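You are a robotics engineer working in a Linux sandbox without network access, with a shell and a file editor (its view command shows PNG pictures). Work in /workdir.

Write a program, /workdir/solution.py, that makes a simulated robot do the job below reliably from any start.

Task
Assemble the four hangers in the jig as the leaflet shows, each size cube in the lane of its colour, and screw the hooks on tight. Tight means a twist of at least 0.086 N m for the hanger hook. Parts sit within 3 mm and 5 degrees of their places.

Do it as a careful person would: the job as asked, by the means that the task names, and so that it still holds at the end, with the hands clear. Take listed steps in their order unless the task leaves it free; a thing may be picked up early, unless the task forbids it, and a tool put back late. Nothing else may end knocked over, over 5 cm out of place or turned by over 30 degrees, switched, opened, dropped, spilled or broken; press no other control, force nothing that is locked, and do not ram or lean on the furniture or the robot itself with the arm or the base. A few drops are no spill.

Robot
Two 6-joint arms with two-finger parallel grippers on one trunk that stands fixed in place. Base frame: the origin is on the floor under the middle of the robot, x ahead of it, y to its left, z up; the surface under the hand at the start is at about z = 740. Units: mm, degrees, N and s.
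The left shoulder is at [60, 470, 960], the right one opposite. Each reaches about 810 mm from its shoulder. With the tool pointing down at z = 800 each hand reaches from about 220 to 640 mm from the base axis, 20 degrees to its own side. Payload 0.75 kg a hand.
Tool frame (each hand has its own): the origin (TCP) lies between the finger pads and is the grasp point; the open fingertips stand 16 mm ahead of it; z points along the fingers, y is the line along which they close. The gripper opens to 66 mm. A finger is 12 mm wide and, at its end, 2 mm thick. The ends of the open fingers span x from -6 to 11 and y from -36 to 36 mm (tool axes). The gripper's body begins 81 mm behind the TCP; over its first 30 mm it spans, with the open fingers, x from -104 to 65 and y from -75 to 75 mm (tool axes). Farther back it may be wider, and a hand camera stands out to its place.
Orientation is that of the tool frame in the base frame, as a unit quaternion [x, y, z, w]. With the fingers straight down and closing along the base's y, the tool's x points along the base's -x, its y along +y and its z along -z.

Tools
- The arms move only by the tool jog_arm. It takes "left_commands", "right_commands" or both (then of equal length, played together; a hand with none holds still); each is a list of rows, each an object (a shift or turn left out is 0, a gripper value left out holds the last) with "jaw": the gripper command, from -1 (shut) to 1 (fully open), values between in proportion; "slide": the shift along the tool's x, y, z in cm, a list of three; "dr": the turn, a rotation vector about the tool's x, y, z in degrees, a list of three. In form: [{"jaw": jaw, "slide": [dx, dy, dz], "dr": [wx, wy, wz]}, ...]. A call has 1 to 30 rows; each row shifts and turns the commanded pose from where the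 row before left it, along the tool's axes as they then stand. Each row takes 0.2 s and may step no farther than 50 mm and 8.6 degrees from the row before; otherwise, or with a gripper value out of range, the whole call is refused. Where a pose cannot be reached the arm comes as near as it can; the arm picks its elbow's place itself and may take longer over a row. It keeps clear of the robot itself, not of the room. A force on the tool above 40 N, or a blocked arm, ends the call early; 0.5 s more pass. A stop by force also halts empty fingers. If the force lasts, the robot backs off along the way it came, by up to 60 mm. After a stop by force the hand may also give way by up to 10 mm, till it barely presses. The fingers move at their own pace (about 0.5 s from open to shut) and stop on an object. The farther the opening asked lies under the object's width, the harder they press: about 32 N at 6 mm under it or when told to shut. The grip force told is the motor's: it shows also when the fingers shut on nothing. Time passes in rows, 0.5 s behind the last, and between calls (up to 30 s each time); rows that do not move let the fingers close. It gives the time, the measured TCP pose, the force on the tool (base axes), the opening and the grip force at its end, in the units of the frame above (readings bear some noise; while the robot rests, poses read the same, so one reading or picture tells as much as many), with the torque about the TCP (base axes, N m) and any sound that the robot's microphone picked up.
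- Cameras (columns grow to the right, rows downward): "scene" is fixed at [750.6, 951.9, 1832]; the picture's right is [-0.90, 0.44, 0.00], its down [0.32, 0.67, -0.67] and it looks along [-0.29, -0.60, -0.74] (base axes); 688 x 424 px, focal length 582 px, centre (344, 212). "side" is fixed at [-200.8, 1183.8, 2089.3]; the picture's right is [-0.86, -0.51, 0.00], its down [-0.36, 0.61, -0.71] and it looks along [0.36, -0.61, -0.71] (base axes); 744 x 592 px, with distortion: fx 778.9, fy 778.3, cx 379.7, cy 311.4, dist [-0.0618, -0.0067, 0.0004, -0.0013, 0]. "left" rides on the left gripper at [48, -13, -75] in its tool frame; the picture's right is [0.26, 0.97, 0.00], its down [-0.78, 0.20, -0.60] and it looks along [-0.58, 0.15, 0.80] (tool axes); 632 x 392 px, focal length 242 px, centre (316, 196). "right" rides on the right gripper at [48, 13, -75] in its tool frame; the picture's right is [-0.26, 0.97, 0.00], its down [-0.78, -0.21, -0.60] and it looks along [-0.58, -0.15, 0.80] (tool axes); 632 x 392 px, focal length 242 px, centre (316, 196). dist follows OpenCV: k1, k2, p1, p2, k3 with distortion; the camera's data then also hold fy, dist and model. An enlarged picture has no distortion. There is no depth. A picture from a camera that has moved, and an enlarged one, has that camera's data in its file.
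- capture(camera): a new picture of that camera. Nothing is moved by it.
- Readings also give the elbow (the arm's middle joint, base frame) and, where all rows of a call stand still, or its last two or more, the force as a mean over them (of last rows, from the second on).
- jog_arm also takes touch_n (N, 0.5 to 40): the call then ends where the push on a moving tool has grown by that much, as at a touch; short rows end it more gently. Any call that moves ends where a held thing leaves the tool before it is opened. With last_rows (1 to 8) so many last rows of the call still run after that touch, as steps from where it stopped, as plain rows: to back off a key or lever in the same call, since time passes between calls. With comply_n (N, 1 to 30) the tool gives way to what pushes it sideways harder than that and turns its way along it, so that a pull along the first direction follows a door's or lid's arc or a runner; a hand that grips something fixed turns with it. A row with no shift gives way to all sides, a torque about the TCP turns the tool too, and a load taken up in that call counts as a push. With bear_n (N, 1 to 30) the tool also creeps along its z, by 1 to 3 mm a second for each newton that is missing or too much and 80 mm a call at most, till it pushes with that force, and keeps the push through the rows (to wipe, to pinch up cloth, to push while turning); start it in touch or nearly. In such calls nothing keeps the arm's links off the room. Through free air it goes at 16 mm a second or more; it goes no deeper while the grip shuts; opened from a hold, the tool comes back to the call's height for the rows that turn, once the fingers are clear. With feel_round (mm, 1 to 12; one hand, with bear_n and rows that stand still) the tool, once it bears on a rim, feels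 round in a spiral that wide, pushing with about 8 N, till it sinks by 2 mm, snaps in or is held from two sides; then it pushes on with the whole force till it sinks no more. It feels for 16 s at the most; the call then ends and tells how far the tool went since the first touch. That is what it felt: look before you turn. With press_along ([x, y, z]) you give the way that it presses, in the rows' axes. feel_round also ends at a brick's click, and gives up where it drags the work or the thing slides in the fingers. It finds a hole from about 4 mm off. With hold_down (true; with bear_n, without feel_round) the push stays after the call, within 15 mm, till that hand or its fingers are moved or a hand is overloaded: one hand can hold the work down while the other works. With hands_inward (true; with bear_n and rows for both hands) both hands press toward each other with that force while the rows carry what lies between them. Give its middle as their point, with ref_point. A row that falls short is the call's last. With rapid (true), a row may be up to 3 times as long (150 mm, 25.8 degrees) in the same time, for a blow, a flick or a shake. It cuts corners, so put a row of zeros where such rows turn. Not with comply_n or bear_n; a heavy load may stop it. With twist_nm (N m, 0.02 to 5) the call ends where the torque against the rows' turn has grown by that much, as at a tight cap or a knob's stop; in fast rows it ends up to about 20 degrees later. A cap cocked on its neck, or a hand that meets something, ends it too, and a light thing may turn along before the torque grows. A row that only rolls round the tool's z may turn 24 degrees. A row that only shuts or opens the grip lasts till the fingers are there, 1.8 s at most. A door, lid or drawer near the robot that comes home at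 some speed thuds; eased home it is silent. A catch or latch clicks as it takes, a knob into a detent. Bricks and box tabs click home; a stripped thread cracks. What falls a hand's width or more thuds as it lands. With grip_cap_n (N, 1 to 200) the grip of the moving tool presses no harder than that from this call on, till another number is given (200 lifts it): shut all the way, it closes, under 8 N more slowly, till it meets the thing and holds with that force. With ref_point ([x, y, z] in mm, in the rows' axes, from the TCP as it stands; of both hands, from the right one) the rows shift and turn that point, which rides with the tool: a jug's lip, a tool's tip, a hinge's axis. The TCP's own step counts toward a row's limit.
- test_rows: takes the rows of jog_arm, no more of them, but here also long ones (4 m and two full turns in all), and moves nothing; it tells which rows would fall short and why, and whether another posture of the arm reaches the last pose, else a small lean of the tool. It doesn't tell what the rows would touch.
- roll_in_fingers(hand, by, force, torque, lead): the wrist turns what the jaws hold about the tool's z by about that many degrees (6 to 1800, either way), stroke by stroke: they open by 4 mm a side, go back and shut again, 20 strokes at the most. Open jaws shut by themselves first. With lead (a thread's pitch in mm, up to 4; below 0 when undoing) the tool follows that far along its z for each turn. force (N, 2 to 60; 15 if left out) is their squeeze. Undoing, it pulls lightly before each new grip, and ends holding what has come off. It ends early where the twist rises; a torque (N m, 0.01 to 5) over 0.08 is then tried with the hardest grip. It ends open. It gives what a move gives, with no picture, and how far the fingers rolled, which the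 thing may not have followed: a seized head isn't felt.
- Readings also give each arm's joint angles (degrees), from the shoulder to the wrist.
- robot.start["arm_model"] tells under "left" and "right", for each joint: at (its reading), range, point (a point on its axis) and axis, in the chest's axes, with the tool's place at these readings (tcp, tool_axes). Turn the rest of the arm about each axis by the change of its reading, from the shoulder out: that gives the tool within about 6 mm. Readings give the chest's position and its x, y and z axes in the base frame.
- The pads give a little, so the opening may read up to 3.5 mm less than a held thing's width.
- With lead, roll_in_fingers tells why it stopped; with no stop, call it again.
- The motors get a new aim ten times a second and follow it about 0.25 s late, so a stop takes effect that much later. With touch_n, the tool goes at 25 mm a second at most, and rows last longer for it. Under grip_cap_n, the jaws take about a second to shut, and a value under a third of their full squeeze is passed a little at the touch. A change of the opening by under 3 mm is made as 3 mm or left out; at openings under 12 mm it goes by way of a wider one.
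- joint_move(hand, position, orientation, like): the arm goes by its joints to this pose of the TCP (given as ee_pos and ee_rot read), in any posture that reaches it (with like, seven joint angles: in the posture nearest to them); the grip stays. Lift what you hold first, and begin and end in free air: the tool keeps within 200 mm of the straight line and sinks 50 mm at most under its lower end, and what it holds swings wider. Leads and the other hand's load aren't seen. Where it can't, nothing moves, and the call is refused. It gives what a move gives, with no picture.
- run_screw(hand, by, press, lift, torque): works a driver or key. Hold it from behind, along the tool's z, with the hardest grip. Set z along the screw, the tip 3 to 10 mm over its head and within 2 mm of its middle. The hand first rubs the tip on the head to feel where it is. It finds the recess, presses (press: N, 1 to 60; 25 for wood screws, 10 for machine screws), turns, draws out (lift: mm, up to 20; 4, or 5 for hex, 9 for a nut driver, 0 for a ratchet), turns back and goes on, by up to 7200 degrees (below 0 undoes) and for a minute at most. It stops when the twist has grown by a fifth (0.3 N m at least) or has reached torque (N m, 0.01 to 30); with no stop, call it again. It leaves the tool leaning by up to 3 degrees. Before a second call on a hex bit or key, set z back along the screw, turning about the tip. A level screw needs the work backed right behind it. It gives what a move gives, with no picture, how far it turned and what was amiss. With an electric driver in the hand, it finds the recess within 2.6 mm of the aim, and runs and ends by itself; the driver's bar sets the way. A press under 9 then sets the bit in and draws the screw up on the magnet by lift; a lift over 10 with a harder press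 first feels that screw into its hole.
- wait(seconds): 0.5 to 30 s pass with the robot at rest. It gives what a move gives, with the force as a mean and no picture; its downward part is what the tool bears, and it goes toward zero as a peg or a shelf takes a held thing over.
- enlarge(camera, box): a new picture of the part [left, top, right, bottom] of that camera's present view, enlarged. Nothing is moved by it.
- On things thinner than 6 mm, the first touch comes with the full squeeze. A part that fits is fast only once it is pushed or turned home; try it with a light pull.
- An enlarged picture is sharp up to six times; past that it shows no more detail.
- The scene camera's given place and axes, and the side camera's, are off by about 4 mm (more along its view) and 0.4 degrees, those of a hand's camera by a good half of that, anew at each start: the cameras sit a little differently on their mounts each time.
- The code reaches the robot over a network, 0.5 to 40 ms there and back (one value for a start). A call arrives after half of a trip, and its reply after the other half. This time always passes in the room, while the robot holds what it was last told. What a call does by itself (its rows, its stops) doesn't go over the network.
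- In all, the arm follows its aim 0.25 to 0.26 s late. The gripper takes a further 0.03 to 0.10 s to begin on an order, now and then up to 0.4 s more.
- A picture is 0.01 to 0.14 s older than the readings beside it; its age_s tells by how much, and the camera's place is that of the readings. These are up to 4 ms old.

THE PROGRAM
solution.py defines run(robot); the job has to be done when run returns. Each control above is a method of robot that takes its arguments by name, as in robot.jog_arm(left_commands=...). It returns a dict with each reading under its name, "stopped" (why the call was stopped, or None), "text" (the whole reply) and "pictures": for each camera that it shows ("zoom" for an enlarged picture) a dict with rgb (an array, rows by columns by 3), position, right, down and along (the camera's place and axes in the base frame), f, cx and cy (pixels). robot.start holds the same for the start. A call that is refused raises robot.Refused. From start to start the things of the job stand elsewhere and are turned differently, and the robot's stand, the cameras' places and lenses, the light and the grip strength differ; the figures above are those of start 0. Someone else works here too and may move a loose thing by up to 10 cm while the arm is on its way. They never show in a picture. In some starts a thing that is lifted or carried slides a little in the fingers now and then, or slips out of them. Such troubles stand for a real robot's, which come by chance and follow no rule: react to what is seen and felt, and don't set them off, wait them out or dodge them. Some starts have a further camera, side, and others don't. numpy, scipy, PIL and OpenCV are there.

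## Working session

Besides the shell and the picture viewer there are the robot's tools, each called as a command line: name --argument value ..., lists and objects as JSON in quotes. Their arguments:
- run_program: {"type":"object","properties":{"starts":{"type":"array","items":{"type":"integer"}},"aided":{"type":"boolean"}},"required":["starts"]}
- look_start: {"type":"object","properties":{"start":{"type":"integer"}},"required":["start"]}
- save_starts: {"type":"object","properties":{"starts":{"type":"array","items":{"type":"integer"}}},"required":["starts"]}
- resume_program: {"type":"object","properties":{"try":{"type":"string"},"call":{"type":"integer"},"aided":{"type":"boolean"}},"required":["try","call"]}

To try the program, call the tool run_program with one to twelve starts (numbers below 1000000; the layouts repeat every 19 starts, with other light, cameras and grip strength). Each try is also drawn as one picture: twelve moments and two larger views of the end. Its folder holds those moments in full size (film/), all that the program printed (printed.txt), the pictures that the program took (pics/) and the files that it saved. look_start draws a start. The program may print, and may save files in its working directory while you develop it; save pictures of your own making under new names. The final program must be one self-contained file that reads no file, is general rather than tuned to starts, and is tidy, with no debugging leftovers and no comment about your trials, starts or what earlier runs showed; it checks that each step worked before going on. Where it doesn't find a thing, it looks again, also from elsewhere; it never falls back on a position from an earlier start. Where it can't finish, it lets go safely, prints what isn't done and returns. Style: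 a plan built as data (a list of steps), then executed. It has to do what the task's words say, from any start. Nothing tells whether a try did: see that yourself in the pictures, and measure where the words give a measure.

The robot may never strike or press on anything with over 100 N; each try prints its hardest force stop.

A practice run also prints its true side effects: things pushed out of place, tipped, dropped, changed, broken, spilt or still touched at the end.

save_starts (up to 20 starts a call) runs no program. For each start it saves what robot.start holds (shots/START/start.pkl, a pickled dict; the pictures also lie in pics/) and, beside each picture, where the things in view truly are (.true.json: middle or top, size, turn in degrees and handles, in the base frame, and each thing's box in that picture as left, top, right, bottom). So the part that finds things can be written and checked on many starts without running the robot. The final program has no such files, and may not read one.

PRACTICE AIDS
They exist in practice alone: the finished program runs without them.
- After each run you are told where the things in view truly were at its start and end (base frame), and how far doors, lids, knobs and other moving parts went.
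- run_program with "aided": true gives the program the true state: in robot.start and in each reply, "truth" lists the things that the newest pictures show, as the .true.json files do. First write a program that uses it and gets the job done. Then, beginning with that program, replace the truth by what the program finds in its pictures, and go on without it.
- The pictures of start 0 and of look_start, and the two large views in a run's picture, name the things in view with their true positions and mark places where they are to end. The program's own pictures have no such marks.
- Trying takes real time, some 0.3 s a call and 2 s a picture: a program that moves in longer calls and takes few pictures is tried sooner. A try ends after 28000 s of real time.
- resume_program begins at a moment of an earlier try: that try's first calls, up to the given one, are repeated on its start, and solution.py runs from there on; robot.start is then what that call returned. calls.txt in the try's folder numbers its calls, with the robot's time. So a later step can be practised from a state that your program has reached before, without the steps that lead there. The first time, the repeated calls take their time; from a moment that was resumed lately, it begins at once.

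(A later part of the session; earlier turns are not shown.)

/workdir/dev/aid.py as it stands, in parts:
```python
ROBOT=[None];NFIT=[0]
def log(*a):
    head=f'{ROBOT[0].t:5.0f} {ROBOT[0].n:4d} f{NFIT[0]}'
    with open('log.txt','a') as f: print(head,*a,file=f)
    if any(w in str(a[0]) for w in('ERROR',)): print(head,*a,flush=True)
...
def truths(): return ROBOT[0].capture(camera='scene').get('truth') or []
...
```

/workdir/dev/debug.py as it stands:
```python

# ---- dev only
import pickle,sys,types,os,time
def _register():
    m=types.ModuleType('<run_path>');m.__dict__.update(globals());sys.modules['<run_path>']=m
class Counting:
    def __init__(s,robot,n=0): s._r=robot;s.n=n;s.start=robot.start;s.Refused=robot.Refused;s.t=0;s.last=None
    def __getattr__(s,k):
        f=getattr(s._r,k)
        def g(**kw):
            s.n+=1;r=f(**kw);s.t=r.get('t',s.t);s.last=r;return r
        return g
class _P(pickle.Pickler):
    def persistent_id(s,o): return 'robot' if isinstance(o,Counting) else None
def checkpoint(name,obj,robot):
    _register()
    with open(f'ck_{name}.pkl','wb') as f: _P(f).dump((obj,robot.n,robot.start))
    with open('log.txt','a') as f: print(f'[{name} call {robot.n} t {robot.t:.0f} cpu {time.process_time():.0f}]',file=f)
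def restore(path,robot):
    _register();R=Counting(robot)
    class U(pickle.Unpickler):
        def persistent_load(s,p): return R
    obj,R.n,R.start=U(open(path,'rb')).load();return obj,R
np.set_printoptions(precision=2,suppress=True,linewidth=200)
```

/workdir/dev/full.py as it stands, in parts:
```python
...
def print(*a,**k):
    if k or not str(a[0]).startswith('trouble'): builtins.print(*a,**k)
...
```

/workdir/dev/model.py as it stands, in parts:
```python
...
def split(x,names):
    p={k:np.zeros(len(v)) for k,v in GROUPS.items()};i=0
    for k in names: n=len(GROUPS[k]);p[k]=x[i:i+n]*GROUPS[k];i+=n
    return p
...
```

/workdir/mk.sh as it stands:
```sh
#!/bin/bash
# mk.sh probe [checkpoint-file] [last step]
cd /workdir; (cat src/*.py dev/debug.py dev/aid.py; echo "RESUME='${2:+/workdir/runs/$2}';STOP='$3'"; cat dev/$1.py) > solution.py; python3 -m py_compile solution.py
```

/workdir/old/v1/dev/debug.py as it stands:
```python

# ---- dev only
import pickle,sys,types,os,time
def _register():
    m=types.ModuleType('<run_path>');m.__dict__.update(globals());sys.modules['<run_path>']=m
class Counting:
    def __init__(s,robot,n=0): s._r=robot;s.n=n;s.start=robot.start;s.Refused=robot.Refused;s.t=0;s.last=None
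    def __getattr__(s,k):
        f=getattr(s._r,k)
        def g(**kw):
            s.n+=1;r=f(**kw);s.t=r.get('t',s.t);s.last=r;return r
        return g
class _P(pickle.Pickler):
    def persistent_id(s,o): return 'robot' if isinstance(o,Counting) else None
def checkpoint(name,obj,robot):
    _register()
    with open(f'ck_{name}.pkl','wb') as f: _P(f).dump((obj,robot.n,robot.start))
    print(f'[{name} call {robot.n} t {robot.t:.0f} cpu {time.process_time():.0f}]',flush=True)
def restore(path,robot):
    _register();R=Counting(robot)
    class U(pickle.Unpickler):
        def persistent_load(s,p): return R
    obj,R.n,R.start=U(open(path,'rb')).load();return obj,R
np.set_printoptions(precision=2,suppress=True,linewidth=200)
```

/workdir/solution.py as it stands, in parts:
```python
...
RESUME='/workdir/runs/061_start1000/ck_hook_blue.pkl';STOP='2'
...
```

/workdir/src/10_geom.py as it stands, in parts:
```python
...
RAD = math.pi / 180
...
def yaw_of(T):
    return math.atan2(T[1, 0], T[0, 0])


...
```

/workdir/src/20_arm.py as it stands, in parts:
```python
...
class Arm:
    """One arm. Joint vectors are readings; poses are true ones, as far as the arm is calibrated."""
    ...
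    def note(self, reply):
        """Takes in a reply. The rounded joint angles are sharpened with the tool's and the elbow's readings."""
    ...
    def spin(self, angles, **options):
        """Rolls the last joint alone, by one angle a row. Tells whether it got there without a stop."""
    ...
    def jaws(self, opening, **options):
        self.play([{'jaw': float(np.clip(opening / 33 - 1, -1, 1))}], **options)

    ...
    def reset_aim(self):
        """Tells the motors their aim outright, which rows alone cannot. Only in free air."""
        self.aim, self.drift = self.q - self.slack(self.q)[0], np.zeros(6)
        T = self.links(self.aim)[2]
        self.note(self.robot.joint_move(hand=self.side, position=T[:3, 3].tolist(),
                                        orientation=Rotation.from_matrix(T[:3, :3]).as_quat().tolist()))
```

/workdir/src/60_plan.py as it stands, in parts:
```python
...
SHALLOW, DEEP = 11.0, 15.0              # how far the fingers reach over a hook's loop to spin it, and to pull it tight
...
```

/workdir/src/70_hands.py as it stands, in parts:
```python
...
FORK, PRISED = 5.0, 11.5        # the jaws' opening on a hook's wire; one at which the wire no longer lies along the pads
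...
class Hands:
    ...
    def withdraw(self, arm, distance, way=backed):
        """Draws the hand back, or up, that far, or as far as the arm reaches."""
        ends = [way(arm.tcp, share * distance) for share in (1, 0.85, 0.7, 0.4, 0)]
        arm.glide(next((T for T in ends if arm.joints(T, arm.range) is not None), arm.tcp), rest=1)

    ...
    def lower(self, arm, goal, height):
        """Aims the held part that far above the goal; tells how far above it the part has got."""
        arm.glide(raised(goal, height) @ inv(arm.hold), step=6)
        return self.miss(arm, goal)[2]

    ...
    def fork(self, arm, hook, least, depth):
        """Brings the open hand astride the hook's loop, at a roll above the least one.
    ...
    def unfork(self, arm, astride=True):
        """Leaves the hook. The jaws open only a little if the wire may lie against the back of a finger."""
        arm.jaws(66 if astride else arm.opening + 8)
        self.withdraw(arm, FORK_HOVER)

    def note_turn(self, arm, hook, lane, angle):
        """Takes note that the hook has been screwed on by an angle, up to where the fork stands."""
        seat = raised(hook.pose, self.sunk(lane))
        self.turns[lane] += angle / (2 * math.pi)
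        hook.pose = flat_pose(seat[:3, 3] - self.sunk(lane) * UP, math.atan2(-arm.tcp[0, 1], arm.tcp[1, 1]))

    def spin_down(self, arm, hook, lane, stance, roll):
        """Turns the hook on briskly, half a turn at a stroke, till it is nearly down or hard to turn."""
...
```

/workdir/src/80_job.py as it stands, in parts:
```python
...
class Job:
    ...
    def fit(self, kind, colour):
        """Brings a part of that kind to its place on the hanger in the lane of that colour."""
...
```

```bash
cd /workdir; cat > /tmp/tt.py <<'E'
import glob,re,numpy as np,math
R=math.pi/180
rows=[]
for f in sorted(glob.glob('runs/05[456]_*/log.txt')):
    cur=None;last=None
    for l in open(f):
        w=l.split()[3:]
        if not w: continue
        if w[0]=='fork': cur=dict(h=int(w[2]),t=int(w[3]),r=int(w[4]),f=f[5:17],st=None,seq=[])
        elif w[0]=='hook' and w[1]=='seen' and cur: cur['seen']=int(l.split(']')[1].split()[0])
        elif w[0]=='stroke' and cur: cur['st']=w[1]; cur['q']=int(w[3])
        elif w[0]=='tighten' and cur: cur['seq'].append((int(w[1]),float(w[2]),float(w[3])))
        elif w[0]=='turns' and cur: cur['turns']=float(w[1]);cur['tw']=float(w[3]);rows.append(cur);cur=None
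def phi(r,t): # wire direction (from the tilt plane) for a roll
    a=math.atan2(math.sin(r*R)*math.cos(t*R),math.cos(r*R))/R
    return r+((a-r+180)%360-180)
for r in sorted(rows,key=lambda r:r['t']):
    if r['st'] and int(r['st'])>8 and r['t'] in (0,5,20,25,30,35,40,45):
        g=r['seq'][-1][2];L=math.hypot(12,g);b=(math.asin(g/L)-math.asin(min(1,3.66/L)))/R
        e=r['r']+r['turns']*360
        c=(phi(e-b,r['t'])-phi(r['r'],r['t']))
        print(r['f'],'t',r['t'],'r0',r['r'],r.get('seen'),'end wire',round((phi(e-b,r['t'])+90)%180-90),'true turn',round(c-2160),'g',g,'tw',r['tw'])
E
python3 /tmp/tt.py; grep -v "^ *[0-9]* *[0-9]* f[0-9]* *at" runs/061_start1000/log.txt | cut -c1-170 | head -30; grep -n -A22 "def measure_hook" src/65_eyes.py
```

```text
054_start404 t 0 r0 -45 2 end wire 12 true turn 57 g 8.9 tw 0.34
054_start404 t 0 r0 -51 -180 end wire 0 true turn 51 g 8.6 tw 0.31
054_start406 t 0 r0 -32 1 end wire 26 true turn 58 g 6.7 tw 0.34
056_start423 t 0 r0 -45 1 end wire 10 true turn 55 g 8.5 tw 0.31
056_start423 t 0 r0 -51 1 end wire -2 true turn 49 g 4.8 tw 0.32
054_start402 t 5 r0 -48 1 end wire 5 true turn 52 g 8.1 tw 0.32
054_start406 t 5 r0 -54 1 end wire -2 true turn 52 g 4.9 tw 0.32
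054_start409 t 5 r0 57 -1 end wire -69 true turn 54 g 8.7 tw 0.36
055_start413 t 5 r0 -42 2 end wire 10 true turn 52 g 4.8 tw 0.28
054_start401 t 20 r0 -45 -1 end wire 13 true turn 56 g 6.6 tw 0.39
054_start404 t 20 r0 -37 1 end wire 16 true turn 52 g 8.6 tw 0.34
054_start405 t 20 r0 -39 0 end wire 13 true turn 50 g 5.5 tw 0.32
054_start406 t 20 r0 -51 1 end wire 5 true turn 54 g 8.2 tw 0.32
054_start409 t 20 r0 -46 0 end wire 13 true turn 57 g 8.2 tw 0.27
055_start412 t 20 r0 -48 0 end wire 9 true turn 55 g 5.2 tw 0.33
055_start413 t 20 r0 -54 2 end wire -6 true turn 46 g 8.5 tw 0.28
055_start418 t 20 r0 -49 0 end wire 4 true turn 51 g 8.0 tw 0.33
055_start420 t 20 r0 -45 0 end wire 4 true turn 47 g 8.1 tw 0.29
056_start421 t 20 r0 -46 0 end wire 13 true turn 57 g 9.0 tw 0.33
056_start423 t 20 r0 -37 1 end wire 9 true turn 44 g 7.8 tw 0.29
056_start424 t 20 r0 -39 9 end wire 11 true turn 48 g 8.7 tw 0.29
056_start425 t 20 r0 -51 1 end wire 6 true turn 55 g 5.3 tw 0.27
056_start431 t 20 r0 -1 180 end wire 58 true turn 59 g 8.8 tw 0.37
056_start432 t 20 r0 -54 -1 end wire -2 true turn 50 g 4.9 tw 0.29
054_start400 t 25 r0 -33 1 end wire 20 true turn 50 g 5.1 tw 0.31
054_start403 t 25 r0 -48 0 end wire 6 true turn 51 g 9.6 tw 0.32
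054_start405 t 25 r0 -46 0 end wire 5 true turn 48 g 5.0 tw 0.29
054_start407 t 25 r0 -33 0 end wire 26 true turn 57 g 8.6 tw 0.32
055_start411 t 25 r0 -41 0 end wire 10 true turn 48 g 8.3 tw 0.31
055_start414 t 25 r0 -48 0 end wire 4 true turn 49 g 6.5 tw 0.32
055_start415 t 25 r0 36 179 end wire -68 true turn 78 g 4.8 tw 0.38
055_start416 t 25 r0 -47 1 end wire 1 true turn 45 g 6.5 tw 0.27
055_start417 t 25 r0 -31 0 end wire 21 true turn 50 g 9.6 tw 0.3
056_start422 t 25 r0 33 1 end wire 84 true turn 54 g 8.3 tw 0.33
056_start424 t 25 r0 -31 1 end wire 26 true turn 55 g 6.4 tw 0.39
056_start426 t 25 r0 -33 0 end wire 19 true turn 49 g 5.3 tw 0.31
056_start428 t 25 r0 -47 0 end wire 12 true turn 56 g 6.2 tw 0.33
056_start429 t 25 r0 -47 0 end wire 9 true turn 54 g 6.9 tw 0.3
056_start430 t 25 r0 -41 0 end wire 16 true turn 54 g 5.1 tw 0.31
055_start418 t 30 r0 27 0 end wire 69 true turn 45 g 8.4 tw 0.28
054_start401 t 35 r0 25 0 end wire 64 true turn 43 g 9.7 tw 0.29
054_start402 t 35 r0 14 1 end wire 65 true turn 54 g 8.3 tw 0.29
054_start405 t 35 r0 31 0 end wire 76 true turn 50 g 5.0 tw 0.34
054_start409 t 35 r0 14 -1 end wire 65 true turn 53 g 9.4 tw 0.3
055_start410 t 35 r0 -22 0 end wire 56 true turn 75 g 5.1 tw 0.44
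055_start411 t 35 r0 -32 -1 end wire 26 true turn 53 g 8.3 tw 0.33
055_start412 t 35 r0 -24 0 end wire 35 true turn 55 g 6.0 tw 0.28
055_start417 t 35 r0 -22 1 end wire 32 true turn 51 g 10.1 tw 0.3
055_start420 t 35 r0 25 1 end wire 71 true turn 50 g 9.0 tw 0.3
056_start421 t 35 r0 14 0 end wire 64 true turn 53 g 9.6 tw 0.36
056_start424 t 35 r0 -23 1 end wire 29 true turn 48 g 6.2 tw 0.27
056_start428 t 35 r0 14 -1 end wire 53 true turn 41 g 6.6 tw 0.3
056_start429 t 35 r0 14 -1 end wire 69 true turn 58 g 9.4 tw 0.33
056_start430 t 35 r0 -32 0 end wire 37 true turn 64 g 4.7 tw 0.29
056_start431 t 35 r0 -24 0 end wire 28 true turn 48 g 7.8 tw 0.28
054_start403 t 40 r0 -5 0 end wire 72 true turn 76 g 5.6 tw 0.27
055_start414 t 40 r0 -5 1 end wire 52 true turn 56 g 8.8 tw 0.32
056_start422 t 40 r0 -5 0 end wire 47 true turn 51 g 8.1 tw 0.32
054_start405 t 45 r0 -12 0 end wire 39 true turn 48 g 4.5 tw 0.28
055_start417 t 45 r0 9 -1 end wire -78 true turn 96 g 5.3 tw 0.23
056_start424 t 45 r0 -12 0 end wire 87 true turn 95 g 3.9 tw 0.26
[calibrate call 39 t 95 cpu 12]
   98   40 f32    tour 114 0.63 [ 349.35  329.84 1027.81]
  101   42 f33    spot bar [390.   328.78 752.  ] 0.73 152
  101   42 f35    spot bar [440.92 333.34 751.27] 0.56 107
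  101   42 f35    tour 114 0.61 [ 520.    380.78 1042.  ]
  106   44 f37    spot bar [440.92 333.34 751.27] 0.56 200
  106   44 f38    spot bar [498.   328.78 752.  ] 0.83 252
  106   44 f39    spot bar [440.31 333.13 751.77] 0.56 201
  106   44 f40    spot bar [550.31 333.25 751.38] 0.81 250
  106   44 f42    spot bar [441.   334.78 752.  ] 0.56 200
  106   44 f42    tour 114 0.45 [196.43 382.67 986.61]
  112   46 f44    spot bar [440.92 333.34 751.27] 0.61 315
  115   47 f44    tour 147 0.47 [ 340.    380.78 1042.  ]
  119   50 f47    spot cube red [611.06 376.56 748.  ] 367.00408934708685 [0. 0. 1.]
  119   51 f50    spot cube yellow [644.84 301.51 748.  ] 293.047862672247 False
  119   52 f53    spot cube yellow [233.66 321.66 748.  ] 316.808743362315 [-1.   -0.07 -0.  ]
  119   53 f56    spot cube blue [328.66 378.14 760.  ] 274.08488366100937 [ 0. -0.  1.]
  119   53 f56    tour 147 0.41 [ 520.    380.78 1042.  ]
  123   56 f59    spot cube green [644.34 304.42 748.  ] 239.10935541894287 [0. 0. 1.]
  128   58 f59    tour 47 0.7 [ 321.67 -317.12 1027.81]
  130   60 f60    spot yoke [ 380.05 -272.92  752.  ] 0.82 116
  130   60 f61    spot yoke [ 439.15 -272.13  751.89] 0.79 85
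  130   60 f62    spot yoke [ 494.25 -271.97  751.72] 0.81 94
  130   60 f63    spot yoke [ 549.22 -272.04  751.77] 0.74 89
  132   61 f63    tour 21 0.99 [ 238.34 -259.61 1027.81]
  134   63 f65    spot hook [ 304.29 -174.26  752.  ] 0.72 57
  134   63 f67    spot hook [ 305.61 -241.63  751.89] 0.77 52
  134   63 f69    spot hook [ 307.1  -309.48  751.78] 0.62 65
  134   63 f71    spot hook [ 306.01 -377.1   751.5 ] 0.56 80
  134   63 f73    spot hook [ 301.29 -375.26  752.  ] 0.61 81
277:    def measure_hook(self, arm, hook):
278-        """Corrects the pose of a hook on its stud, however it is turned. Tells whether the hook is there."""
279-        stands = [(view, self.screens(arm, hook)) for view in self.pictures(arm, 'hook', hook.pose)]
280-        T = refit(fixture(hook.pose, *hook.pieces[:2]), [hook.pose], stands, (2.5, 2.5, 1, 0.3, 0.3, 0.1))[1]
281-        fit, T = refit(hook, [T @ A for A in spins(18)], stands, (0.7, 0.7, 0.7, 1, 1, 8))
282-        log('   hook seen', T[:3, 3] - hook.place, round(wrap(yaw_of(T) - yaw_of(hook.pose)) / RAD), round(fit.share, 2), fit.sought)
283-        if fit.share > 0.55:
284-            hook.pose = flat_pose(T[:3, 3], yaw_of(T))
285-        return fit.share > 0.55
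286-
287-    def stays(self, arm, part, hanger):
288-        """Whether a part is still where it has just been fitted. A yoke's outline merges with that of its bar."""
289-        under = [hanger['bar']] if part.kind == 'yoke' else []
290-        whole = fixture(part.pose, *solid(part), *[piece.moved(inv(part.pose) @ bar.pose) for bar in under for piece in bar.pieces])
291-        stands = [(view, self.screens(arm, part, *under)) for view in self.pictures(arm, part.kind, part.pose)]
292-        fit, T = refit(whole, [part.pose], stands, (2.1, 2.1, 1.5, 1.5, 1.5, 2))
293-        log('   stays', part.kind, fit.nudge[:3], fit.nudge[3:] / RAD, round(fit.share, 2), fit.sought)
294-        return shown(fit, part) and all(abs(T[:3, 3] - part.place) < (9, 9, 5.5))
295-
296-    def skew(self, cube):
297-        """By how much a fitted cube is turned from square, as seen from above past its hook."""
298-        cell, starts, angles = self.cell, [cube.pose @ pose(rot_z(angle)) for angle in degrees(-36, 36, 12)], []
299-        for arm in reversed(cell.arms):
```

```bash
cd /workdir; sed -n 13,44p src/70_hands.py; sed -n 50,66p src/80_job.py; sed -n 108,134p src/60_plan.py; sed -n 177,216p src/60_plan.py; sed -n 52,60p src/15_shapes.py >/dev/null; grep -n -A6 "^HOOK_WIRE" src/15_shapes.py; grep -n -A10 "def hand_axes" src/*.py; grep -n "def " src/50_cell.py
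```

```text
    def __init__(self, cell, eyes):
        self.cell, self.eyes = cell, eyes
        self.turns = dict.fromkeys(COLOURS, 0.0)        # by which each lane's hook has been screwed on

    def come_to(self, arm, T, opening, hover):
        self.cell.make_room(arm)
        arm.jaws(opening)
        self.cell.travel(arm, arm.posture(backed(T, hover)))

    def withdraw(self, arm, distance, way=backed):
        """Draws the hand back, or up, that far, or as far as the arm reaches."""
        ends = [way(arm.tcp, share * distance) for share in (1, 0.85, 0.7, 0.4, 0)]
        arm.glide(next((T for T in ends if arm.joints(T, arm.range) is not None), arm.tcp), rest=1)

    def let_go(self, arm):
        part = arm.load
        with suppress(Trouble):
            arm.glide(arm.tcp)
        arm.jaws(arm.grip.opening)
        arm.load = None
        self.withdraw(arm, HANDLING[part.kind].hover)

    def give_up(self, arm):
        """Opens the hand where it is, and looks what has become of the part."""
        part = arm.load
        part.pose = arm.tcp @ arm.hold
        try:
            self.let_go(arm)
        finally:
            if not arm.load:
                self.eyes.lose(part)

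    def choose(self, kind, colour):
        """The part to bring next, and its first leg. One that is held or lies astray goes first, unless it is buried."""
        cell, goals = self.cell, self.goals(kind, colour)
        parts = self.loose(kind, colour)
        for part in parts:
            part.pose = cell.rested(part)
        held = [part for part in parts if any(arm.load is part for arm in cell.arms)]
        free = [part for part in parts if not cell.buried(part)]
        for group in [held] if held else [[part for part in free if part.astray], free, parts]:
            legs = [(first_leg(cell, part, goals, self.failed), part) for part in group]
            if not any(leg and leg.cost < 4 for leg, _ in legs):
                legs = [(first_leg(cell, part, goals, self.failed, self.stops(part, colour)), part) for part in group]
            if any(leg for leg, _ in legs):
                return min((pair for pair in legs if pair[0]), key=lambda pair: pair[0].cost)
        for part in [part for part in parts if part.astray and not held][:1]:
            self.eyes.lose(part)
        raise Trouble(f'no grip takes the {kind} to its place')
    return grips


def reach_cost(arm, T, *near):
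    """What it costs the arm to bring the tool to T, and from there to some poses nearby."""
    tilt = math.acos(np.clip(-T[2, 2], -1, 1))
    postures = []
    for X in (T, *near):
        q = arm.joints(X) if tilt < STEEPEST else None
        if q is None or postures and abs(q - postures[0]).max() > 45 * RAD:
            return math.inf
        postures.append(q)
    return 1.5 * max(map(arm.strain, postures)) + 0.4 * (tilt / STEEPEST) ** 2


def squeeze_cost(room, T, opening, hover, least=1.5):
    """What it costs to bring the open hand in to T past the obstacles, with the least room. The fingertips may brush the ground."""
    points = apply(T, hand_points(opening))
    fingers, body = points[:-len(HAND_BODY)], points[-len(HAND_BODY):]
    body_room = room.clearance(body, 20)
    if body_room < 6 or room.clearance(fingers + 1.3 * UP, 2) < least:
        return math.inf
    way = min(room.clearance(fingers + 5 * UP, 7), *(room.clearance(apply(backed(T, share * hover), hand_points(opening)), 7)
                                                     for share in (0.3, 0.6)))
    return math.inf if way < least else 2 * (1 - body_room / 20) ** 2 + 3 * (1 - way / 7) ** 2 + 3 * (way < 1.5)


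def first_leg(cell, part, goals, failed, stops=()):
    """The first leg of the cheapest way to one of the goals, by way of stops (pose and end) where the grip may change.

    Grips like those that have failed more than once cost extra."""
    how, room, rise = HANDLING[part.kind], cell.scenery(part), cell.way_out(part)
    givers = [arm for arm in cell.arms if arm.load is part]
    crowd = cell.obstacles(cell.other(givers[0]), part) if givers else room

    def at_start(arm, grip):
        poses = [part.pose @ A @ grip.cant for A in how.alike if arm not in givers]
        cost, T = grip_cost(arm, grip, poses, rise * (not givers), how.hover, crowd)
        gaps = [gap(T @ grip.pose, leg.start @ leg.grip.pose) for leg in failed if leg.arm is arm and cost < math.inf]
        return cost + max(sum(ramp(angle, 40 * RAD, 0) for distance, angle in gaps if distance < 25) - 1, 0), T

    rough = [hold for hold in product(cell.arms, rough_grips(part, crowd))] if stops and not givers else []
    starts = {hold: at_start(*hold) for hold in [*product(cell.arms, how.grips), *rough]}
    rough = sorted((hold for hold in rough if starts[hold][0] < math.inf), key=lambda hold: starts[hold][0])[:120]
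    holds = [*product(cell.arms, how.grips), *rough]

    def station(poses, end):
        headroom = {'place': how.entry, 'slot': how.entry, 'ground': LIFT, 'air': -HEADROOM}[end] + HEADROOM
        found = [grip_cost(arm, grip, poses * (grip.fine or end in ('ground', 'air')), headroom, how.hover, room, starts[arm, grip][1])
                 for arm, grip in holds]
        return np.array([cost for cost, _ in found]), [(T, end) for _, T in found]

    to_go, targets = station(goals, 'place')
    stations = [station([T] if end == 'air' else [T @ A for A in how.alike], end) for T, end in stops]
    clash = clashes(holds) if any(end == 'air' for _, end in stops) else None
    for _ in range(3):
        for costs, ends in stations:
            onward = costs + to_go
            via = costs + 1.5 + ((clash + onward).min(1) if ends[0][1] == 'air' else min(onward.min(), LAST_RESORT))
            targets = [new if better else old for new, old, better in zip(ends, targets, via < to_go)]
            to_go = np.minimum(via, to_go)
    totals = to_go + 1.5 + [starts[hold][0] for hold in holds]
    best = int(np.argmin(totals))
    arm, grip = holds[best]
    return Leg(arm, grip, starts[arm, grip][1] @ inv(grip.cant), rise, *targets[best], totals[best]) if totals[best] < math.inf else None


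48:HOOK_WIRE = [(0, 0, 18), (0, 0, 27.4)] + [(20.4 * math.cos(a), 0, 52.3 + 20.4 * math.sin(a))
49-                                          for a in (35.3 * np.arange(8) - 56) * RAD]
50-
51-
52-def yoke_pieces():
53-    return [Piece(np.array([[x, side * s[0], z] for x in (-7, 7) for s in pair for z in s[1:]]), 0, 'wood')
54-            for side in (-1, 1) for pair in zip(YOKE, YOKE[1:])] + [Piece(ring(3.2, 58), 0, 'hole')]
src/10_geom.py:134:def hand_axes(heading, tilt, roll=0.0):
src/10_geom.py-135-    """Fingers down, then tilted to point towards the heading. The camera is on the low side."""
src/10_geom.py-136-    return rot_z(heading) @ rot_y(math.pi - tilt) @ rot_z(roll)
src/10_geom.py-137-
src/10_geom.py-138-
src/10_geom.py-139-def slopes(function, x):
src/10_geom.py-140-    here = function(x)
src/10_geom.py-141-    return np.array([function(x + d) - here for d in np.eye(len(x)) * 1e-6]).T / 1e-6
src/10_geom.py-142-
src/10_geom.py-143-
src/10_geom.py-144-def camera_pose(picture):
8:    def __init__(self, robot):
20:    def mounted(self):
23:    def move_jig(self, T):
29:    def ground(self, places):
38:    def floors(self):
41:    def rested(self, part):
49:    def way_out(self, part):
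55:    def buried(self, part):
60:    def loose(self):
63:    def backdrop(self):
68:    def other(self, arm):
71:    def scenery(self, *but):
74:    def around(self, arm, *but):
80:    def obstacles(self, arm, *but):
83:    def detours(self, arm, goal):
99:    def route(self, arm, goal):
104:        def clear(q):
118:    def travel(self, arm, goal):
121:    def park(self, arm):
127:    def make_room(self, arm):
131:    def free_views(self, arm, postures, margin=30):
135:    def find_jig(self, arm):
146:    def calibrate(self):
```

```bash
cd /workdir; grep -E "fork|turns|tighten|hook seen|stroke|hook blue|stays hook" runs/061_start1000/log.txt | cut -c1-150 | head -24; for r in 062 063 064 065 066; do echo == $r; cut -c16-120 runs/${r}_start1000/log.txt | head -44; done
```

```text
  839  592 f335 hook blue: right from [ 304.71 -173.64  752.01] to [520.53  30.91 852.2 ] place tilt 35 35 cost 2.11 
  897  636 f354    stays hook [ 1.23 -1.44 -0.51] [-0.34  0.13 -1.34] 0.77 387
  900  638 f354    fork 0.33 47 35 -15
  900  640 f373    hook seen [ 1.48 -1.07 -0.64] -1 0.77 431
 1014  707 f373    stroke False 40 0.2 3.6 [-2.4 -3.3 -1.1]
 1015  708 f373      tighten 48 -0.01 5.3
 1017  709 f373      tighten 54 -0.01 5.3
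 1018  710 f373      tighten 60 0.17 6.3
 1020  711 f373      tighten 67 0.15 6.9
 1021  712 f373      tighten 74 0.28 8.2
 1021  712 f373    turns 6.24 twist 0.28
== 062
== 063
== 064
  fork 0.34 47 35 -90 16.0
   hook seen [ 1.51  3.37 -0.84] -170 0.76 497
     tighten -51 -0.02 5.6 [522.68  32.16 922.63]
     tighten -44 0.03 5.6 [522.07  32.96 925.52]
     tighten -37 0.01 5.6 [522.55  33.3  926.03]
     tighten -30 -0.0 5.6 [521.7   33.1  924.84]
     tighten -24 -0.01 5.6 [521.8   33.51 925.46]
     tighten -16 -0.02 4.3 [522.79  33.58 926.15]
     tighten -9 0.02 4.6 [521.9   33.33 927.54]
     tighten -2 0.04 5.0 [523.59  33.47 927.33]
     tighten 4 0.07 5.3 [523.51  33.26 927.13]
     tighten 11 0.08 5.6 [523.34  33.29 927.12]
     tighten 18 0.1 5.9 [523.72  32.79 927.01]
     tighten 25 0.09 5.9 [523.77  32.73 927.01]
     tighten 32 0.06 6.3 [524.26  32.53 927.02]
     tighten 39 0.0 4.6 [522.6   32.61 925.43]
     tighten 46 0.08 5.6 [523.92  32.3  925.7 ]
     tighten 53 0.09 5.9 [523.99  31.91 925.68]
     tighten 59 0.22 7.3 [524.43  31.53 925.49]
     tighten 66 0.29 7.9 [525.12  30.93 925.76]
   turns 6.24 twist 0.29
   tour 6 0.75 [ 429.7   -67.89 1043.17]
   skew -1.6 0.75 69
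   tour 6 0.62 [ 387.44   13.61 1043.17]
   skew 0.7 0.79 65
   tour 6 0.75 [ 514.45 -103.16 1043.17]
   skew -1.9 0.69 78
   tour 6 0.75 [ 468.97  -92.99 1043.17]
   skew -1.5 0.73 70
SKEW blue -1.5 true -1
TRUE [('ze ', [521.0, 33.0, 844.0], -91.0, 0), ('hoo', [520.0, 33.0, 889.0], -169.0, 0)]
   fork 0.39 48 35 65 16.0
   hook seen [-0.6  -0.7   0.03] -156 0.78 424
   fork 0.39 48 35 43 16.0
   hook seen [ 0.22  0.1  -0.39] 0 0.76 438
TRUE [('ze ', [521.0, 33.0, 844.0], -91.0, 0), ('hoo', [521.0, 33.0, 889.0], -89.0, 0)]
   fork 0.37 47 35 -48 16.0
    hook seen [ 1.23  0.02 -0.06] -179 0.76 469
      tighten -42 0.0 5.9 [523.1   33.67 922.23]
      tighten -35 -0.02 5.9 [523.21  33.68 922.43]
      tighten -28 -0.02 4.6 [523.53  33.23 922.52]
      tighten -21 0.0 4.6 [523.73  33.11 922.62]
      tighten -14 0.01 5.0 [523.65  33.2  922.71]
      tighten -7 0.03 5.0 [523.65  33.21 922.71]
== 065
  fork 0.32 47 35 -90 11.0
   hook seen [ 1.5   3.18 -0.62] -170 0.76 499
   stroke True 5.85 -44 -0.0 5.0 [ 1.4  1.3 -0.8]
   fork 0.38 47 35 -44 15.0
   hook seen [-0.03 -0.54 -0.3 ] -169 0.77 488
     tighten -48 -0.01 4.0 [521.07  32.05 922.48]
     tighten -41 -0.02 4.3 [521.05  31.72 922.6 ]
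     tighten -34 0.02 4.3 [521.77  31.91 921.78]
     tighten -27 0.01 4.3 [521.27  31.93 921.58]
     tighten -20 0.01 4.3 [520.81  31.64 921.47]
     tighten -13 0.03 4.3 [521.69  31.78 922.02]
     tighten -6 0.04 4.6 [521.3   31.61 921.91]
     tighten 1 0.07 4.6 [520.85  31.58 921.72]
     tighten 8 0.03 5.0 [521.26  31.66 922.02]
     tighten 15 0.09 5.3 [520.77  31.63 921.9 ]
     tighten 21 0.11 5.6 [521.22  31.95 922.37]
     tighten 28 0.12 5.6 [521.71  31.83 922.06]
     tighten 34 0.13 6.3 [521.09  31.52 922.28]
     tighten 42 0.03 5.3 [520.82  32.46 922.28]
     tighten 49 0.03 4.6 [520.75  33.16 922.18]
     tighten 56 0.07 5.3 [520.82  31.96 922.15]
     tighten 61 -0.01 5.3 [521.13  32.18 922.86]
     tighten 68 0.04 5.6 [522.46  31.19 923.57]
     tighten 74 0.15 6.6 [522.87  31.77 922.79]
     tighten 80 0.31 7.9 [523.54  30.6  923.28]
     tighten 85 0.5 8.9 [525.37  30.24 923.17]
   turns 6.24 twist 0.5
TRUE [('ze ', [521.0, 32.0, 844.0], -91.0, 0), ('hoo', [520.0, 33.0, 889.0], 173.0, 0)]
   fork 0.37 47 35 85 15.0
   hook seen [-1.32 -0.27  0.79] -151 0.73 485
   fork 0.37 47 35 59 15.0
   hook seen [ 0.71 -0.1  -1.22] 0 0.74 475
TRUE [('ze ', [521.0, 33.0, 844.0], -91.0, 0), ('hoo', [521.0, 33.0, 889.0], -106.0, 0)]
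   fork 0.36 47 45 -34 15.0
   hook seen [1.05 0.33 0.43] 180 0.75 455
     tighten -27 0.02 5.6 [521.44  32.74 922.53]
     tighten -20 0.02 5.6 [521.27  32.96 922.64]
     tighten -12 -0.02 4.0 [521.93  32.65 922.94]
     tighten -5 -0.04 4.0 [522.46  33.12 923.64]
     tighten 1 0.03 4.3 [521.16  32.67 922.55]
     tighten 9 0.03 5.0 [521.45  32.36 922.63]
     tighten 16 0.05 5.0 [521.54  32.36 922.72]
     tighten 22 0.09 5.3 [521.56  32.49 922.74]
     tighten 29 0.11 5.6 [521.46  32.57 922.75]
== 066
  fork 0.33 47 35 -90 15.0
   hook seen [ 1.45  3.49 -0.71] -170 0.77 499
 s 32 0.03 5.6 Mz 0.02 (-158.0, 0)
 s 39 0.02 5.6 Mz 0.0 (-158.0, 0)
 s 47 -0.04 4.6 Mz -0.02 (-169.0, 0)
 s 53 0.03 5.0 Mz 0.02 (-169.0, 0)
 s 60 -0.01 5.6 Mz 0.0 (-174.0, 0)
 s 67 0.23 6.6 Mz 0.21 (-175.0, 0)
 s 72 0.33 7.6 Mz 0.33 (-176.0, 0)
 s 79 0.45 8.2 Mz 0.37 (-180.0, 0)
back
 s 74 0.18 6.6 Mz 0.15 (-180.0, 0)
 s 68 -0.0 5.0 Mz 0.01 (-180.0, 0)
 s 61 0.02 4.6 Mz 0.04 (-180.0, 0)
 s 54 -0.02 4.6 Mz -0.02 (-180.0, 0)
 s 47 -0.01 4.6 Mz 0.01 (-180.0, 0)
 s 40 -0.05 5.6 Mz -0.06 (-180.0, 0)
 s 33 0.02 5.9 Mz 0.02 (-172.0, 0)
 s 26 -0.01 5.9 Mz 0.0 (-158.0, 0)
 s 19 0.01 5.9 Mz 0.02 (-158.0, 0)
 s 12 -0.02 5.9 Mz 0.0 (-144.0, 0)
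 s 5 -0.04 5.9 Mz -0.02 (-144.0, 0)
 s -2 -0.01 5.0 Mz -0.02 (-130.0, 0)
 s -9 0.02 5.0 Mz -0.01 (-130.0, 0)
on
 s -2 -0.01 5.0 Mz 0.01 (-130.0, 0)
 s 5 0.01 5.0 Mz 0.0 (-130.0, 0)
 s 11 0.02 5.3 Mz 0.04 (-130.0, 0)
 s 19 -0.0 5.3 Mz 0.01 (-145.0, 0)
 s 25 0.03 5.3 Mz 0.03 (-145.0, 0)
 s 32 0.01 5.3 Mz 0.0 (-157.0, 0)
 s 39 -0.02 5.3 Mz 0.0 (-157.0, 0)
 s 47 -0.02 5.9 Mz 0.0 (-168.0, 0)
 s 54 0.0 5.9 Mz 0.02 (-168.0, 0)
 s 60 0.04 5.0 Mz 0.05 (-175.0, 0)
 s 67 0.09 5.9 Mz 0.12 (-175.0, 0)
 s 74 0.18 6.3 Mz 0.17 (-179.0, 1)
 s 80 0.33 7.6 Mz 0.34 (-180.0, 0)
 s 86 0.41 9.2 Mz 0.38 (-181.0, 0)
 s 94 0.28 8.9 Mz 0.19 (-185.0, 0)
 s 100 0.46 9.6 Mz 0.33 (-186.0, 1)cut: runs/062_start1000/log.txt: No such file or directory
cut: runs/063_start1000/log.txt: No such file or directory
```

```bash
cd /workdir; cat > dev/scr4.py <<'E'
STATE={}
def trouble_hook(job,e,count):
    import traceback
    if not isinstance(e,(Trouble,Hopeless)): log('ERROR',traceback.format_exc())
def run(robot):
    start=robot.start
    (job,done),robot=restore(RESUME,robot);ROBOT[0]=robot
    C=job.cell;arm=C.right;arm.note(start);C.left.note(start)
    arm.reset_aim();arm.wish=arm.q.copy()
    job.hands.withdraw(arm,35)
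    H=job.hands
    def mine():
        t=[t for t in truths() if t['centre'][0]<340 and t['centre'][1]>0 and 'hook' in t['name']]
        return t[0] if t else None
    def yaw():
        t=mine()
        return (t['yaw'],t['tilt']) if t else None
    def steps(n,a):
        for k in range(n):
            arm.spin([a*RAD,0,0]);y=yaw();log(' s',round(arm.q[5]/RAD),round(arm.twist,2),arm.opening,y)
        return y
    job.fit('hook','red');hook=C.hangers['red']['hook']
    log('true',mine(),'believed',yaw_of(hook.pose)/RAD)
    f=H.fork(arm,hook,-115*RAD,SHALLOW);log('believed',yaw_of(hook.pose)/RAD,yaw());H.spin_down(arm,hook,'red',*f);H.unfork(arm,False)
    log('true',mine(),H.turns)
    stance,roll=H.fork(arm,hook,-115*RAD,DEEP);log('believed',yaw_of(hook.pose)/RAD,yaw());arm.jaws(FORK)
    H.roll(arm,max((6.04-H.turns['red'])*2*math.pi,0.05))
    for limit in (.25,.25,.48):
        log('on',limit)
        for k in range(26):
            y0=steps(1,4)
            if arm.twist>limit or arm.opening>10.7: break
        log('back')
        arm.spin([-6*RAD]*3)
        for k in range(24):
            y=steps(1,-3)
            if y and y0 and abs((y[0]-y0[0]+180)%360-180)>12: break
    H.unfork(arm)
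E
./mk.sh scr4 061_start1000/ck_hook_blue.pkl 2
```

```text
(no output)
```

resume_program --try "060_start1000" --call 736 --aided true

```text
start 1000: the program crashed; ended at 1110 s after 8 calls; force stops 0; side effects: none; picture: runs/068_start1000/film.png
truly, at the start (base frame, mm): hanger jig middle [415.0, 30.0, 771.0], turned -90.0 degrees; hanger bar middle [385.0, 333.0, 799.0], turned -90.0 degrees; hanger yoke middle [385.0, -273.0, 781.0], turned -90.0 degrees; red size cube middle [608.0, 376.0, 748.0], turned -35.0 degrees; hanger bar middle [440.0, 333.0, 799.0], turned -90.0 degrees; hanger yoke middle [440.0, -273.0, 781.0], turned -90.0 degrees; yellow size cube middle [234.0, 322.0, 748.0], turned 94.0 degrees; hanger bar middle [495.0, 333.0, 799.0], turned -90.0 degrees; hanger yoke middle [495.0, -273.0, 781.0], turned -90.0 degrees; green size cube middle [642.0, 305.0, 748.0], turned 90.0 degrees; hanger bar middle [550.0, 333.0, 799.0], turned -90.0 degrees; hanger yoke middle [550.0, -273.0, 781.0], turned -90.0 degrees; blue size cube middle [328.0, 378.0, 760.0], turned -112.0 degrees; hanger hook middle [305.0, -175.0, 789.0], turned 0.0 degrees; hanger hook middle [305.0, -243.0, 789.0], turned 0.0 degrees; hanger hook middle [305.0, -311.0, 789.0], turned 0.0 degrees
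truly, at the end (base frame, mm): hanger jig middle [416.0, 32.0, 771.0], turned -90.0 degrees; hanger bar middle [311.0, 31.0, 813.0], turned -90.0 degrees; hanger yoke middle [381.0, 32.0, 807.0], turned -90.0 degrees; red size cube middle [311.0, 31.0, 844.0], turned -90.0 degrees; hanger bar middle [381.0, 32.0, 813.0], turned -90.0 degrees; hanger yoke middle [311.0, 31.0, 807.0], turned 90.0 degrees; yellow size cube middle [381.0, 31.0, 844.0], turned -179.0 degrees; hanger bar middle [451.0, 32.0, 813.0], turned -90.0 degrees; hanger yoke middle [521.0, 33.0, 807.0], turned -90.0 degrees; green size cube middle [450.0, 33.0, 844.0], turned 90.0 degrees; hanger bar middle [520.0, 33.0, 813.0], turned -90.0 degrees; hanger yoke middle [451.0, 33.0, 807.0], turned -90.0 degrees; blue size cube middle [521.0, 33.0, 844.0], turned -91.0 degrees; hanger hook middle [521.0, 33.0, 889.0], turned -32.0 degrees; hanger hook middle [305.0, -243.0, 789.0], turned 0.0 degrees; hanger hook middle [305.0, -311.0, 789.0], turned 0.0 degrees
Traceback (most recent call last):
  File "solution.py", line 2854, in run
    job.fit('hook','red');hook=C.hangers['red']['hook']
    ~~~~~~~^^^^^^^^^^^^^^
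  File "solution.py", line 2640, in fit
    self.carry(leg, part, hanger)
    ~~~~~~~~~~^^^^^^^^^^^^^^^^^^^
  File "solution.py", line 2608, in carry
    self.hands.take(leg, part)
    ~~~~~~~~~~~~~~~^^^^^^^^^^^
  File "solution.py", line 2159, in take
    T = self.approach(leg, part)
  File "solution.py", line 2143, in approach
    raise Trouble(f'the {part.kind} lies another way round')
<run_path>.Trouble: the hook lies another way round
```

```bash
cd /workdir; cut -c16-260 runs/068_start1000/log.txt | grep -v "^ *at" | tail -170; cat runs/068_start1000/printed.txt
```

```text
ook red: right from [ 305.35 -241.51  752.01] to [310.53  30.74 852.2 ] place tilt 5 5 cost 1.51 
  measure hook [-1.12 -0.48 -0.42] [-0.03  0.04 -2.08] 0.69 436 FLIP
Traceback (most recent call last):
  File "solution.py", line 2854, in run
    job.fit('hook','red');hook=C.hangers['red']['hook']
    ~~~~~~~^^^^^^^^^^^^^^
  File "solution.py", line 2640, in fit
    self.carry(leg, part, hanger)
    ~~~~~~~~~~^^^^^^^^^^^^^^^^^^^
  File "solution.py", line 2608, in carry
    self.hands.take(leg, part)
    ~~~~~~~~~~~~~~~^^^^^^^^^^^
  File "solution.py", line 2159, in take
    T = self.approach(leg, part)
  File "solution.py", line 2143, in approach
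    raise Trouble(f'the {part.kind} lies another way round')
<run_path>.Trouble: the hook lies another way round
```

```bash
cd /workdir; sed -i "s/    job.fit('hook','red');hook=/    attempt(job,Step('x',partial(job.fit,'hook','red')),recover=False);hook=/" dev/scr4.py; ./mk.sh scr4 061_start1000/ck_hook_blue.pkl 2
```

```text
(no output)
```

resume_program --try "060_start1000" --call 736 --aided true

```text
start 1000: the program ran to its end; ended at 1383 s after 279 calls; force stops 0; side effects: none; picture: runs/069_start1000/film.png
truly, at the start (base frame, mm): hanger jig middle [415.0, 30.0, 771.0], turned -90.0 degrees; hanger bar middle [385.0, 333.0, 799.0], turned -90.0 degrees; hanger yoke middle [385.0, -273.0, 781.0], turned -90.0 degrees; red size cube middle [608.0, 376.0, 748.0], turned -35.0 degrees; hanger bar middle [440.0, 333.0, 799.0], turned -90.0 degrees; hanger yoke middle [440.0, -273.0, 781.0], turned -90.0 degrees; yellow size cube middle [234.0, 322.0, 748.0], turned 94.0 degrees; hanger bar middle [495.0, 333.0, 799.0], turned -90.0 degrees; hanger yoke middle [495.0, -273.0, 781.0], turned -90.0 degrees; green size cube middle [642.0, 305.0, 748.0], turned 90.0 degrees; hanger bar middle [550.0, 333.0, 799.0], turned -90.0 degrees; hanger yoke middle [550.0, -273.0, 781.0], turned -90.0 degrees; blue size cube middle [328.0, 378.0, 760.0], turned -112.0 degrees; hanger hook middle [305.0, -175.0, 789.0], turned 0.0 degrees; hanger hook middle [305.0, -243.0, 789.0], turned 0.0 degrees; hanger hook middle [305.0, -311.0, 789.0], turned 0.0 degrees
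truly, at the end (base frame, mm): hanger jig middle [416.0, 32.0, 771.0], turned -90.0 degrees; hanger bar middle [311.0, 31.0, 813.0], turned -89.0 degrees; hanger yoke middle [381.0, 32.0, 807.0], turned -90.0 degrees; red size cube middle [311.0, 31.0, 844.0], turned -90.0 degrees; hanger bar middle [381.0, 32.0, 813.0], turned -90.0 degrees; hanger yoke middle [311.0, 31.0, 807.0], turned 90.0 degrees; yellow size cube middle [381.0, 31.0, 844.0], turned -179.0 degrees; hanger bar middle [451.0, 32.0, 813.0], turned -90.0 degrees; hanger yoke middle [521.0, 33.0, 807.0], turned -90.0 degrees; green size cube middle [450.0, 33.0, 844.0], turned 90.0 degrees; hanger bar middle [520.0, 33.0, 813.0], turned -90.0 degrees; hanger yoke middle [451.0, 33.0, 807.0], turned -90.0 degrees; blue size cube middle [521.0, 33.0, 844.0], turned -91.0 degrees; hanger hook middle [521.0, 33.0, 889.0], turned -32.0 degrees; hanger hook middle [311.0, 31.0, 889.0], turned -138.0 degrees; hanger hook middle [305.0, -311.0, 789.0], turned 0.0 degrees
trouble at "x": the hook lies another way round
trouble at "x": the hook lies another way round
```

```bash
cd /workdir; cut -c16-360 runs/069_start1000/log.txt | grep -v "^ *at" | tail -150; cat runs/069_start1000/printed.txt
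```

```text
ook red: right from [ 305.35 -241.51  752.01] to [310.53  30.74 852.2 ] place tilt 5 5 cost 1.51 
  measure hook [-1.19 -0.39 -0.05] [-0.09  0.07 -2.08] 0.69 438 FLIP
ROUBLE the hook lies another way round
ook red: right from [ 304.17 -241.9   752.  ] to [310.53  30.74 852.2 ] place tilt 5 5 cost 1.51 
  measure hook [ 0.33 -0.17 -0.66] [0.05 0.16 1.14] 0.7 477 FLIP
ROUBLE the hook lies another way round
ook red: right from [ 304.5  -242.06  752.02] to [310.53  30.74 852.2 ] place tilt 5 5 cost 1.51 
  measure hook [ 0.03  0.92 -0.32] [ 0.03 -0.02 -1.78] 0.65 366 
  measure hook [ 0.04  0.04 -0.2 ] [0.14 0.02 1.13] 0.71 442 
   hold hook [-0.39  0.41 -0.24] [-0.5   0.06  0.31] 0.66 0.65 468 11.9 
   hold hook [-0.01  0.32  0.24] [-0.46  0.19  0.11] 0.71 0.71 475 11.9 
   pair 159 0.1 [32.06 33.05]
   cube under [ 1.27  1.09 -0.52] [ 0.11 -0.13  0.07] 0.81 323
   stud [-0.14  0.65 -0.86] [0.32 0.42 0.  ] 0.85 90 2
   hold hook [0.02 0.31 0.27] [-0.4   0.16  0.14] 0.7 0.7 472 11.9 
   peck [ 0. -4.] [ 0.84 -4.18] [ 2.16 -4.17  1.08] [-0.4 -1.4  8. ]
   peck [-0.  4.] [-0.14  3.9 ] [2.31 5.34 1.08] [0.2 0.9 9.8]
   peck [0. 0.] [-0.27  0.06] [-0.06  0.1  -2.12] [ 0.3 -0.5  7.8]
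   down -3.7 [0.63 0.19 0.  ] [-0.2  0.  11.3]
   stays hook [1.66 1.82 1.17] [-0.07 -0.05  0.42] 0.74 362
true {'name': 'hanger hook', 'centre': [311.0, 32.0, 894.0], 'size': [44.0, 13.0, 75.0], 'yaw': -90.0, 'tilt': 0, 'foot_top_z': [857.0, 931.0]} believed -89.95409545636906
   fork 0.02 63 5 -27 11.0
   hook seen [1.32 1.94 0.47] 1 0.74 385
believed -89.34692549834885 (-90.0, 0)
   stroke True 5.82 91 0.02 5.3 [2.2 2.4 0.8]
true {'name': 'hanger hook', 'centre': [311.0, 32.0, 889.0], 'size': [44.0, 13.0, 75.0], 'yaw': -22.0, 'tilt': 0, 'foot_top_z': [852.0, 927.0]} {'red': np.float64(5.8244967586384035), 'yellow': 0.0, 'green': 0.0, 'blue': 0.0}
   fork 0.02 63 5 -90 15.0
   hook seen [-0.51  0.77 -0.38] 4 0.77 435
believed -22.69590928513549 (-22.0, 0)
on 0.25
 s -13 0.08 5.0 (-91.0, 0)
 s -9 0.04 5.3 (-94.0, 0)
 s -6 0.05 5.3 (-96.0, 0)
 s -3 0.04 5.3 (-99.0, 0)
 s 1 0.07 5.6 (-102.0, 0)
 s 5 0.05 5.6 (-106.0, 0)
 s 9 0.11 5.9 (-109.0, 0)
 s 13 0.12 5.9 (-112.0, 0)
 s 17 0.14 6.3 (-116.0, 0)
 s 21 0.15 6.3 (-119.0, 0)
 s 26 0.02 4.6 (-133.0, 0)
 s 29 0.01 5.0 (-133.0, 0)
 s 33 0.08 5.9 (-133.0, 0)
 s 37 0.07 5.0 (-140.0, 1)
 s 40 0.09 5.9 (-140.0, 1)
 s 45 0.05 5.9 (-145.0, 1)
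 s 48 0.07 5.3 (-150.0, 1)
 s 52 0.14 5.9 (-150.0, 1)
 s 55 0.24 6.9 (-151.0, 1)
 s 58 0.4 7.3 (-152.0, 1)
back
 s 40 -0.03 5.0 (-155.0, 0)
 s 37 0.02 5.0 (-155.0, 0)
 s 34 -0.01 5.0 (-155.0, 0)
 s 31 -0.01 5.0 (-155.0, 0)
 s 28 0.01 5.0 (-155.0, 0)
 s 24 0.01 5.6 (-145.0, 0)
 s 22 0.04 5.6 (-145.0, 0)
 s 19 0.01 5.6 (-145.0, 0)
 s 15 0.04 5.0 (-134.0, 0)
on 0.25
 s 19 -0.03 5.0 (-134.0, 0)
 s 23 -0.01 5.0 (-134.0, 0)
 s 27 0.0 5.0 (-134.0, 1)
 s 31 0.04 5.3 (-134.0, 1)
 s 35 0.02 4.3 (-142.0, 1)
 s 39 0.04 5.0 (-142.0, 1)
 s 42 0.11 5.6 (-142.0, 1)
 s 46 0.21 6.6 (-143.0, 1)
 s 47 0.34 4.6 (-149.0, 1)
back
 s 28 -0.04 4.6 (-149.0, 0)
 s 25 -0.0 4.6 (-149.0, 0)
 s 21 -0.01 5.0 (-149.0, 0)
 s 19 -0.05 5.3 (-149.0, 0)
 s 16 -0.09 5.9 (-148.0, 0)
 s 13 0.03 5.9 (-135.0, 0)
on 0.48
 s 17 -0.01 5.9 (-135.0, 0)
 s 20 -0.02 5.9 (-135.0, 0)
 s 24 0.04 5.9 (-135.0, 0)
 s 29 -0.02 5.9 (-135.0, 0)
 s 33 -0.01 5.9 (-135.0, 1)
 s 37 -0.03 5.0 (-143.0, 1)
 s 41 0.0 5.0 (-143.0, 1)
 s 45 0.01 4.3 (-150.0, 1)
 s 48 0.08 5.0 (-150.0, 1)
 s 51 0.15 5.9 (-150.0, 1)
 s 57 0.05 5.0 (-161.0, 0)
 s 60 0.04 5.3 (-161.0, 1)
 s 63 0.49 5.6 (-161.0, 1)
back
 s 52 0.01 4.6 (-162.0, 0)
 s 49 -0.01 4.6 (-162.0, 0)
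 s 45 0.01 4.6 (-162.0, 0)
 s 43 0.02 4.6 (-162.0, 0)
 s 39 -0.01 4.6 (-162.0, 0)
 s 36 -0.02 4.6 (-162.0, 0)
 s 34 -0.03 5.0 (-161.0, 0)
 s 31 -0.07 5.3 (-161.0, 0)
 s 28 -0.17 5.9 (-161.0, 0)
 s 25 -0.04 5.6 (-156.0, 0)
 s 22 0.0 5.6 (-149.0, 0)
 s 19 -0.02 5.0 (-138.0, 0)
trouble at "x": the hook lies another way round
trouble at "x": the hook lies another way round
```

```bash
cd /workdir; cat > dev/scr5.py <<'E'
STATE={}
def trouble_hook(job,e,count):
    import traceback
    if not isinstance(e,(Trouble,Hopeless)): log('ERROR',traceback.format_exc())
_note=Arm.note
def _n(s,r):
    t=r.get('text','')
    for l in t.split('\n'):
        if 'sound' in l.lower() or 'crack' in l.lower(): log('  SOUND',l[:100])
    _note(s,r)
Arm.note=_n
def run(robot):
    start=robot.start
    (job,done),robot=restore(RESUME,robot);ROBOT[0]=robot
    C=job.cell;arm=C.right;arm.note(start);C.left.note(start)
    arm.reset_aim();arm.wish=arm.q.copy()
    hook=C.hangers['blue']['hook'];job.hands.turns['blue']=0
    job.hands.note_turn(arm,hook,'blue',5.79*2*math.pi)
    job.hands.withdraw(arm,35)
    H=job.hands
    def yaw():
        t=[t for t in truths() if t['centre'][0]>490 and 'hook' in t['name']]
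        return (-120-t[0]['yaw']%-360,t[0]['tilt']) if t else None
    st=lambda:f'{round(arm.q[5]/RAD)}:{arm.twist:.2f}/{arm.opening}'
    def back():
        out=[];y0=yaw();arm.spin([-9*RAD]*2)
        for k in range(14):
            arm.spin([-3*RAD,0]);y=yaw();out.append(st()+f'={y[0]:.0f}')
            if y[0]<y0[0]-3: break
        log(' back',*out);arm.spin([-12*RAD]*2+[0]);log(' loose',yaw())
    def forward(limit,step=5):
        out=[]
        for k in range(20):
            if arm.twist>limit or arm.opening>9.5 or arm.q[5]>150*RAD: break
            arm.spin([step*RAD,0]);out.append(st())
        return out[-5:]
    stance,roll=H.fork(arm,hook,-115*RAD,13);arm.jaws(FORK);H.roll(arm,35*RAD-roll)
    log('HAMMER')
    for c in range(9):
        o=forward(.28);y=yaw();log(' c',*o,y)
        arm.spin([-22*RAD,0,0,22*RAD,0]);log('      hit',st())
    back()
    log('QUICK')
    o=forward(.2);log(' c',*o,yaw())
    for c in range(7):
        arm.spin([-20*RAD,20*RAD]*4+[0]);s=st();o=forward(.25);log(' c',s,*o,yaw())
    back()
    log('PULSE')
    o=forward(.2);log(' c',*o,yaw())
    for c in range(6):
        arm.jaws(0);s=st();arm.jaws(9);s2=st();arm.jaws(FORK);s3=st();o=forward(.25);log(' c',s,s2,s3,*o,yaw())
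    back()
    H.unfork(arm,False)
E
./mk.sh scr5 061_start1000/ck_hook_blue.pkl 2
```

```text
(no output)
```

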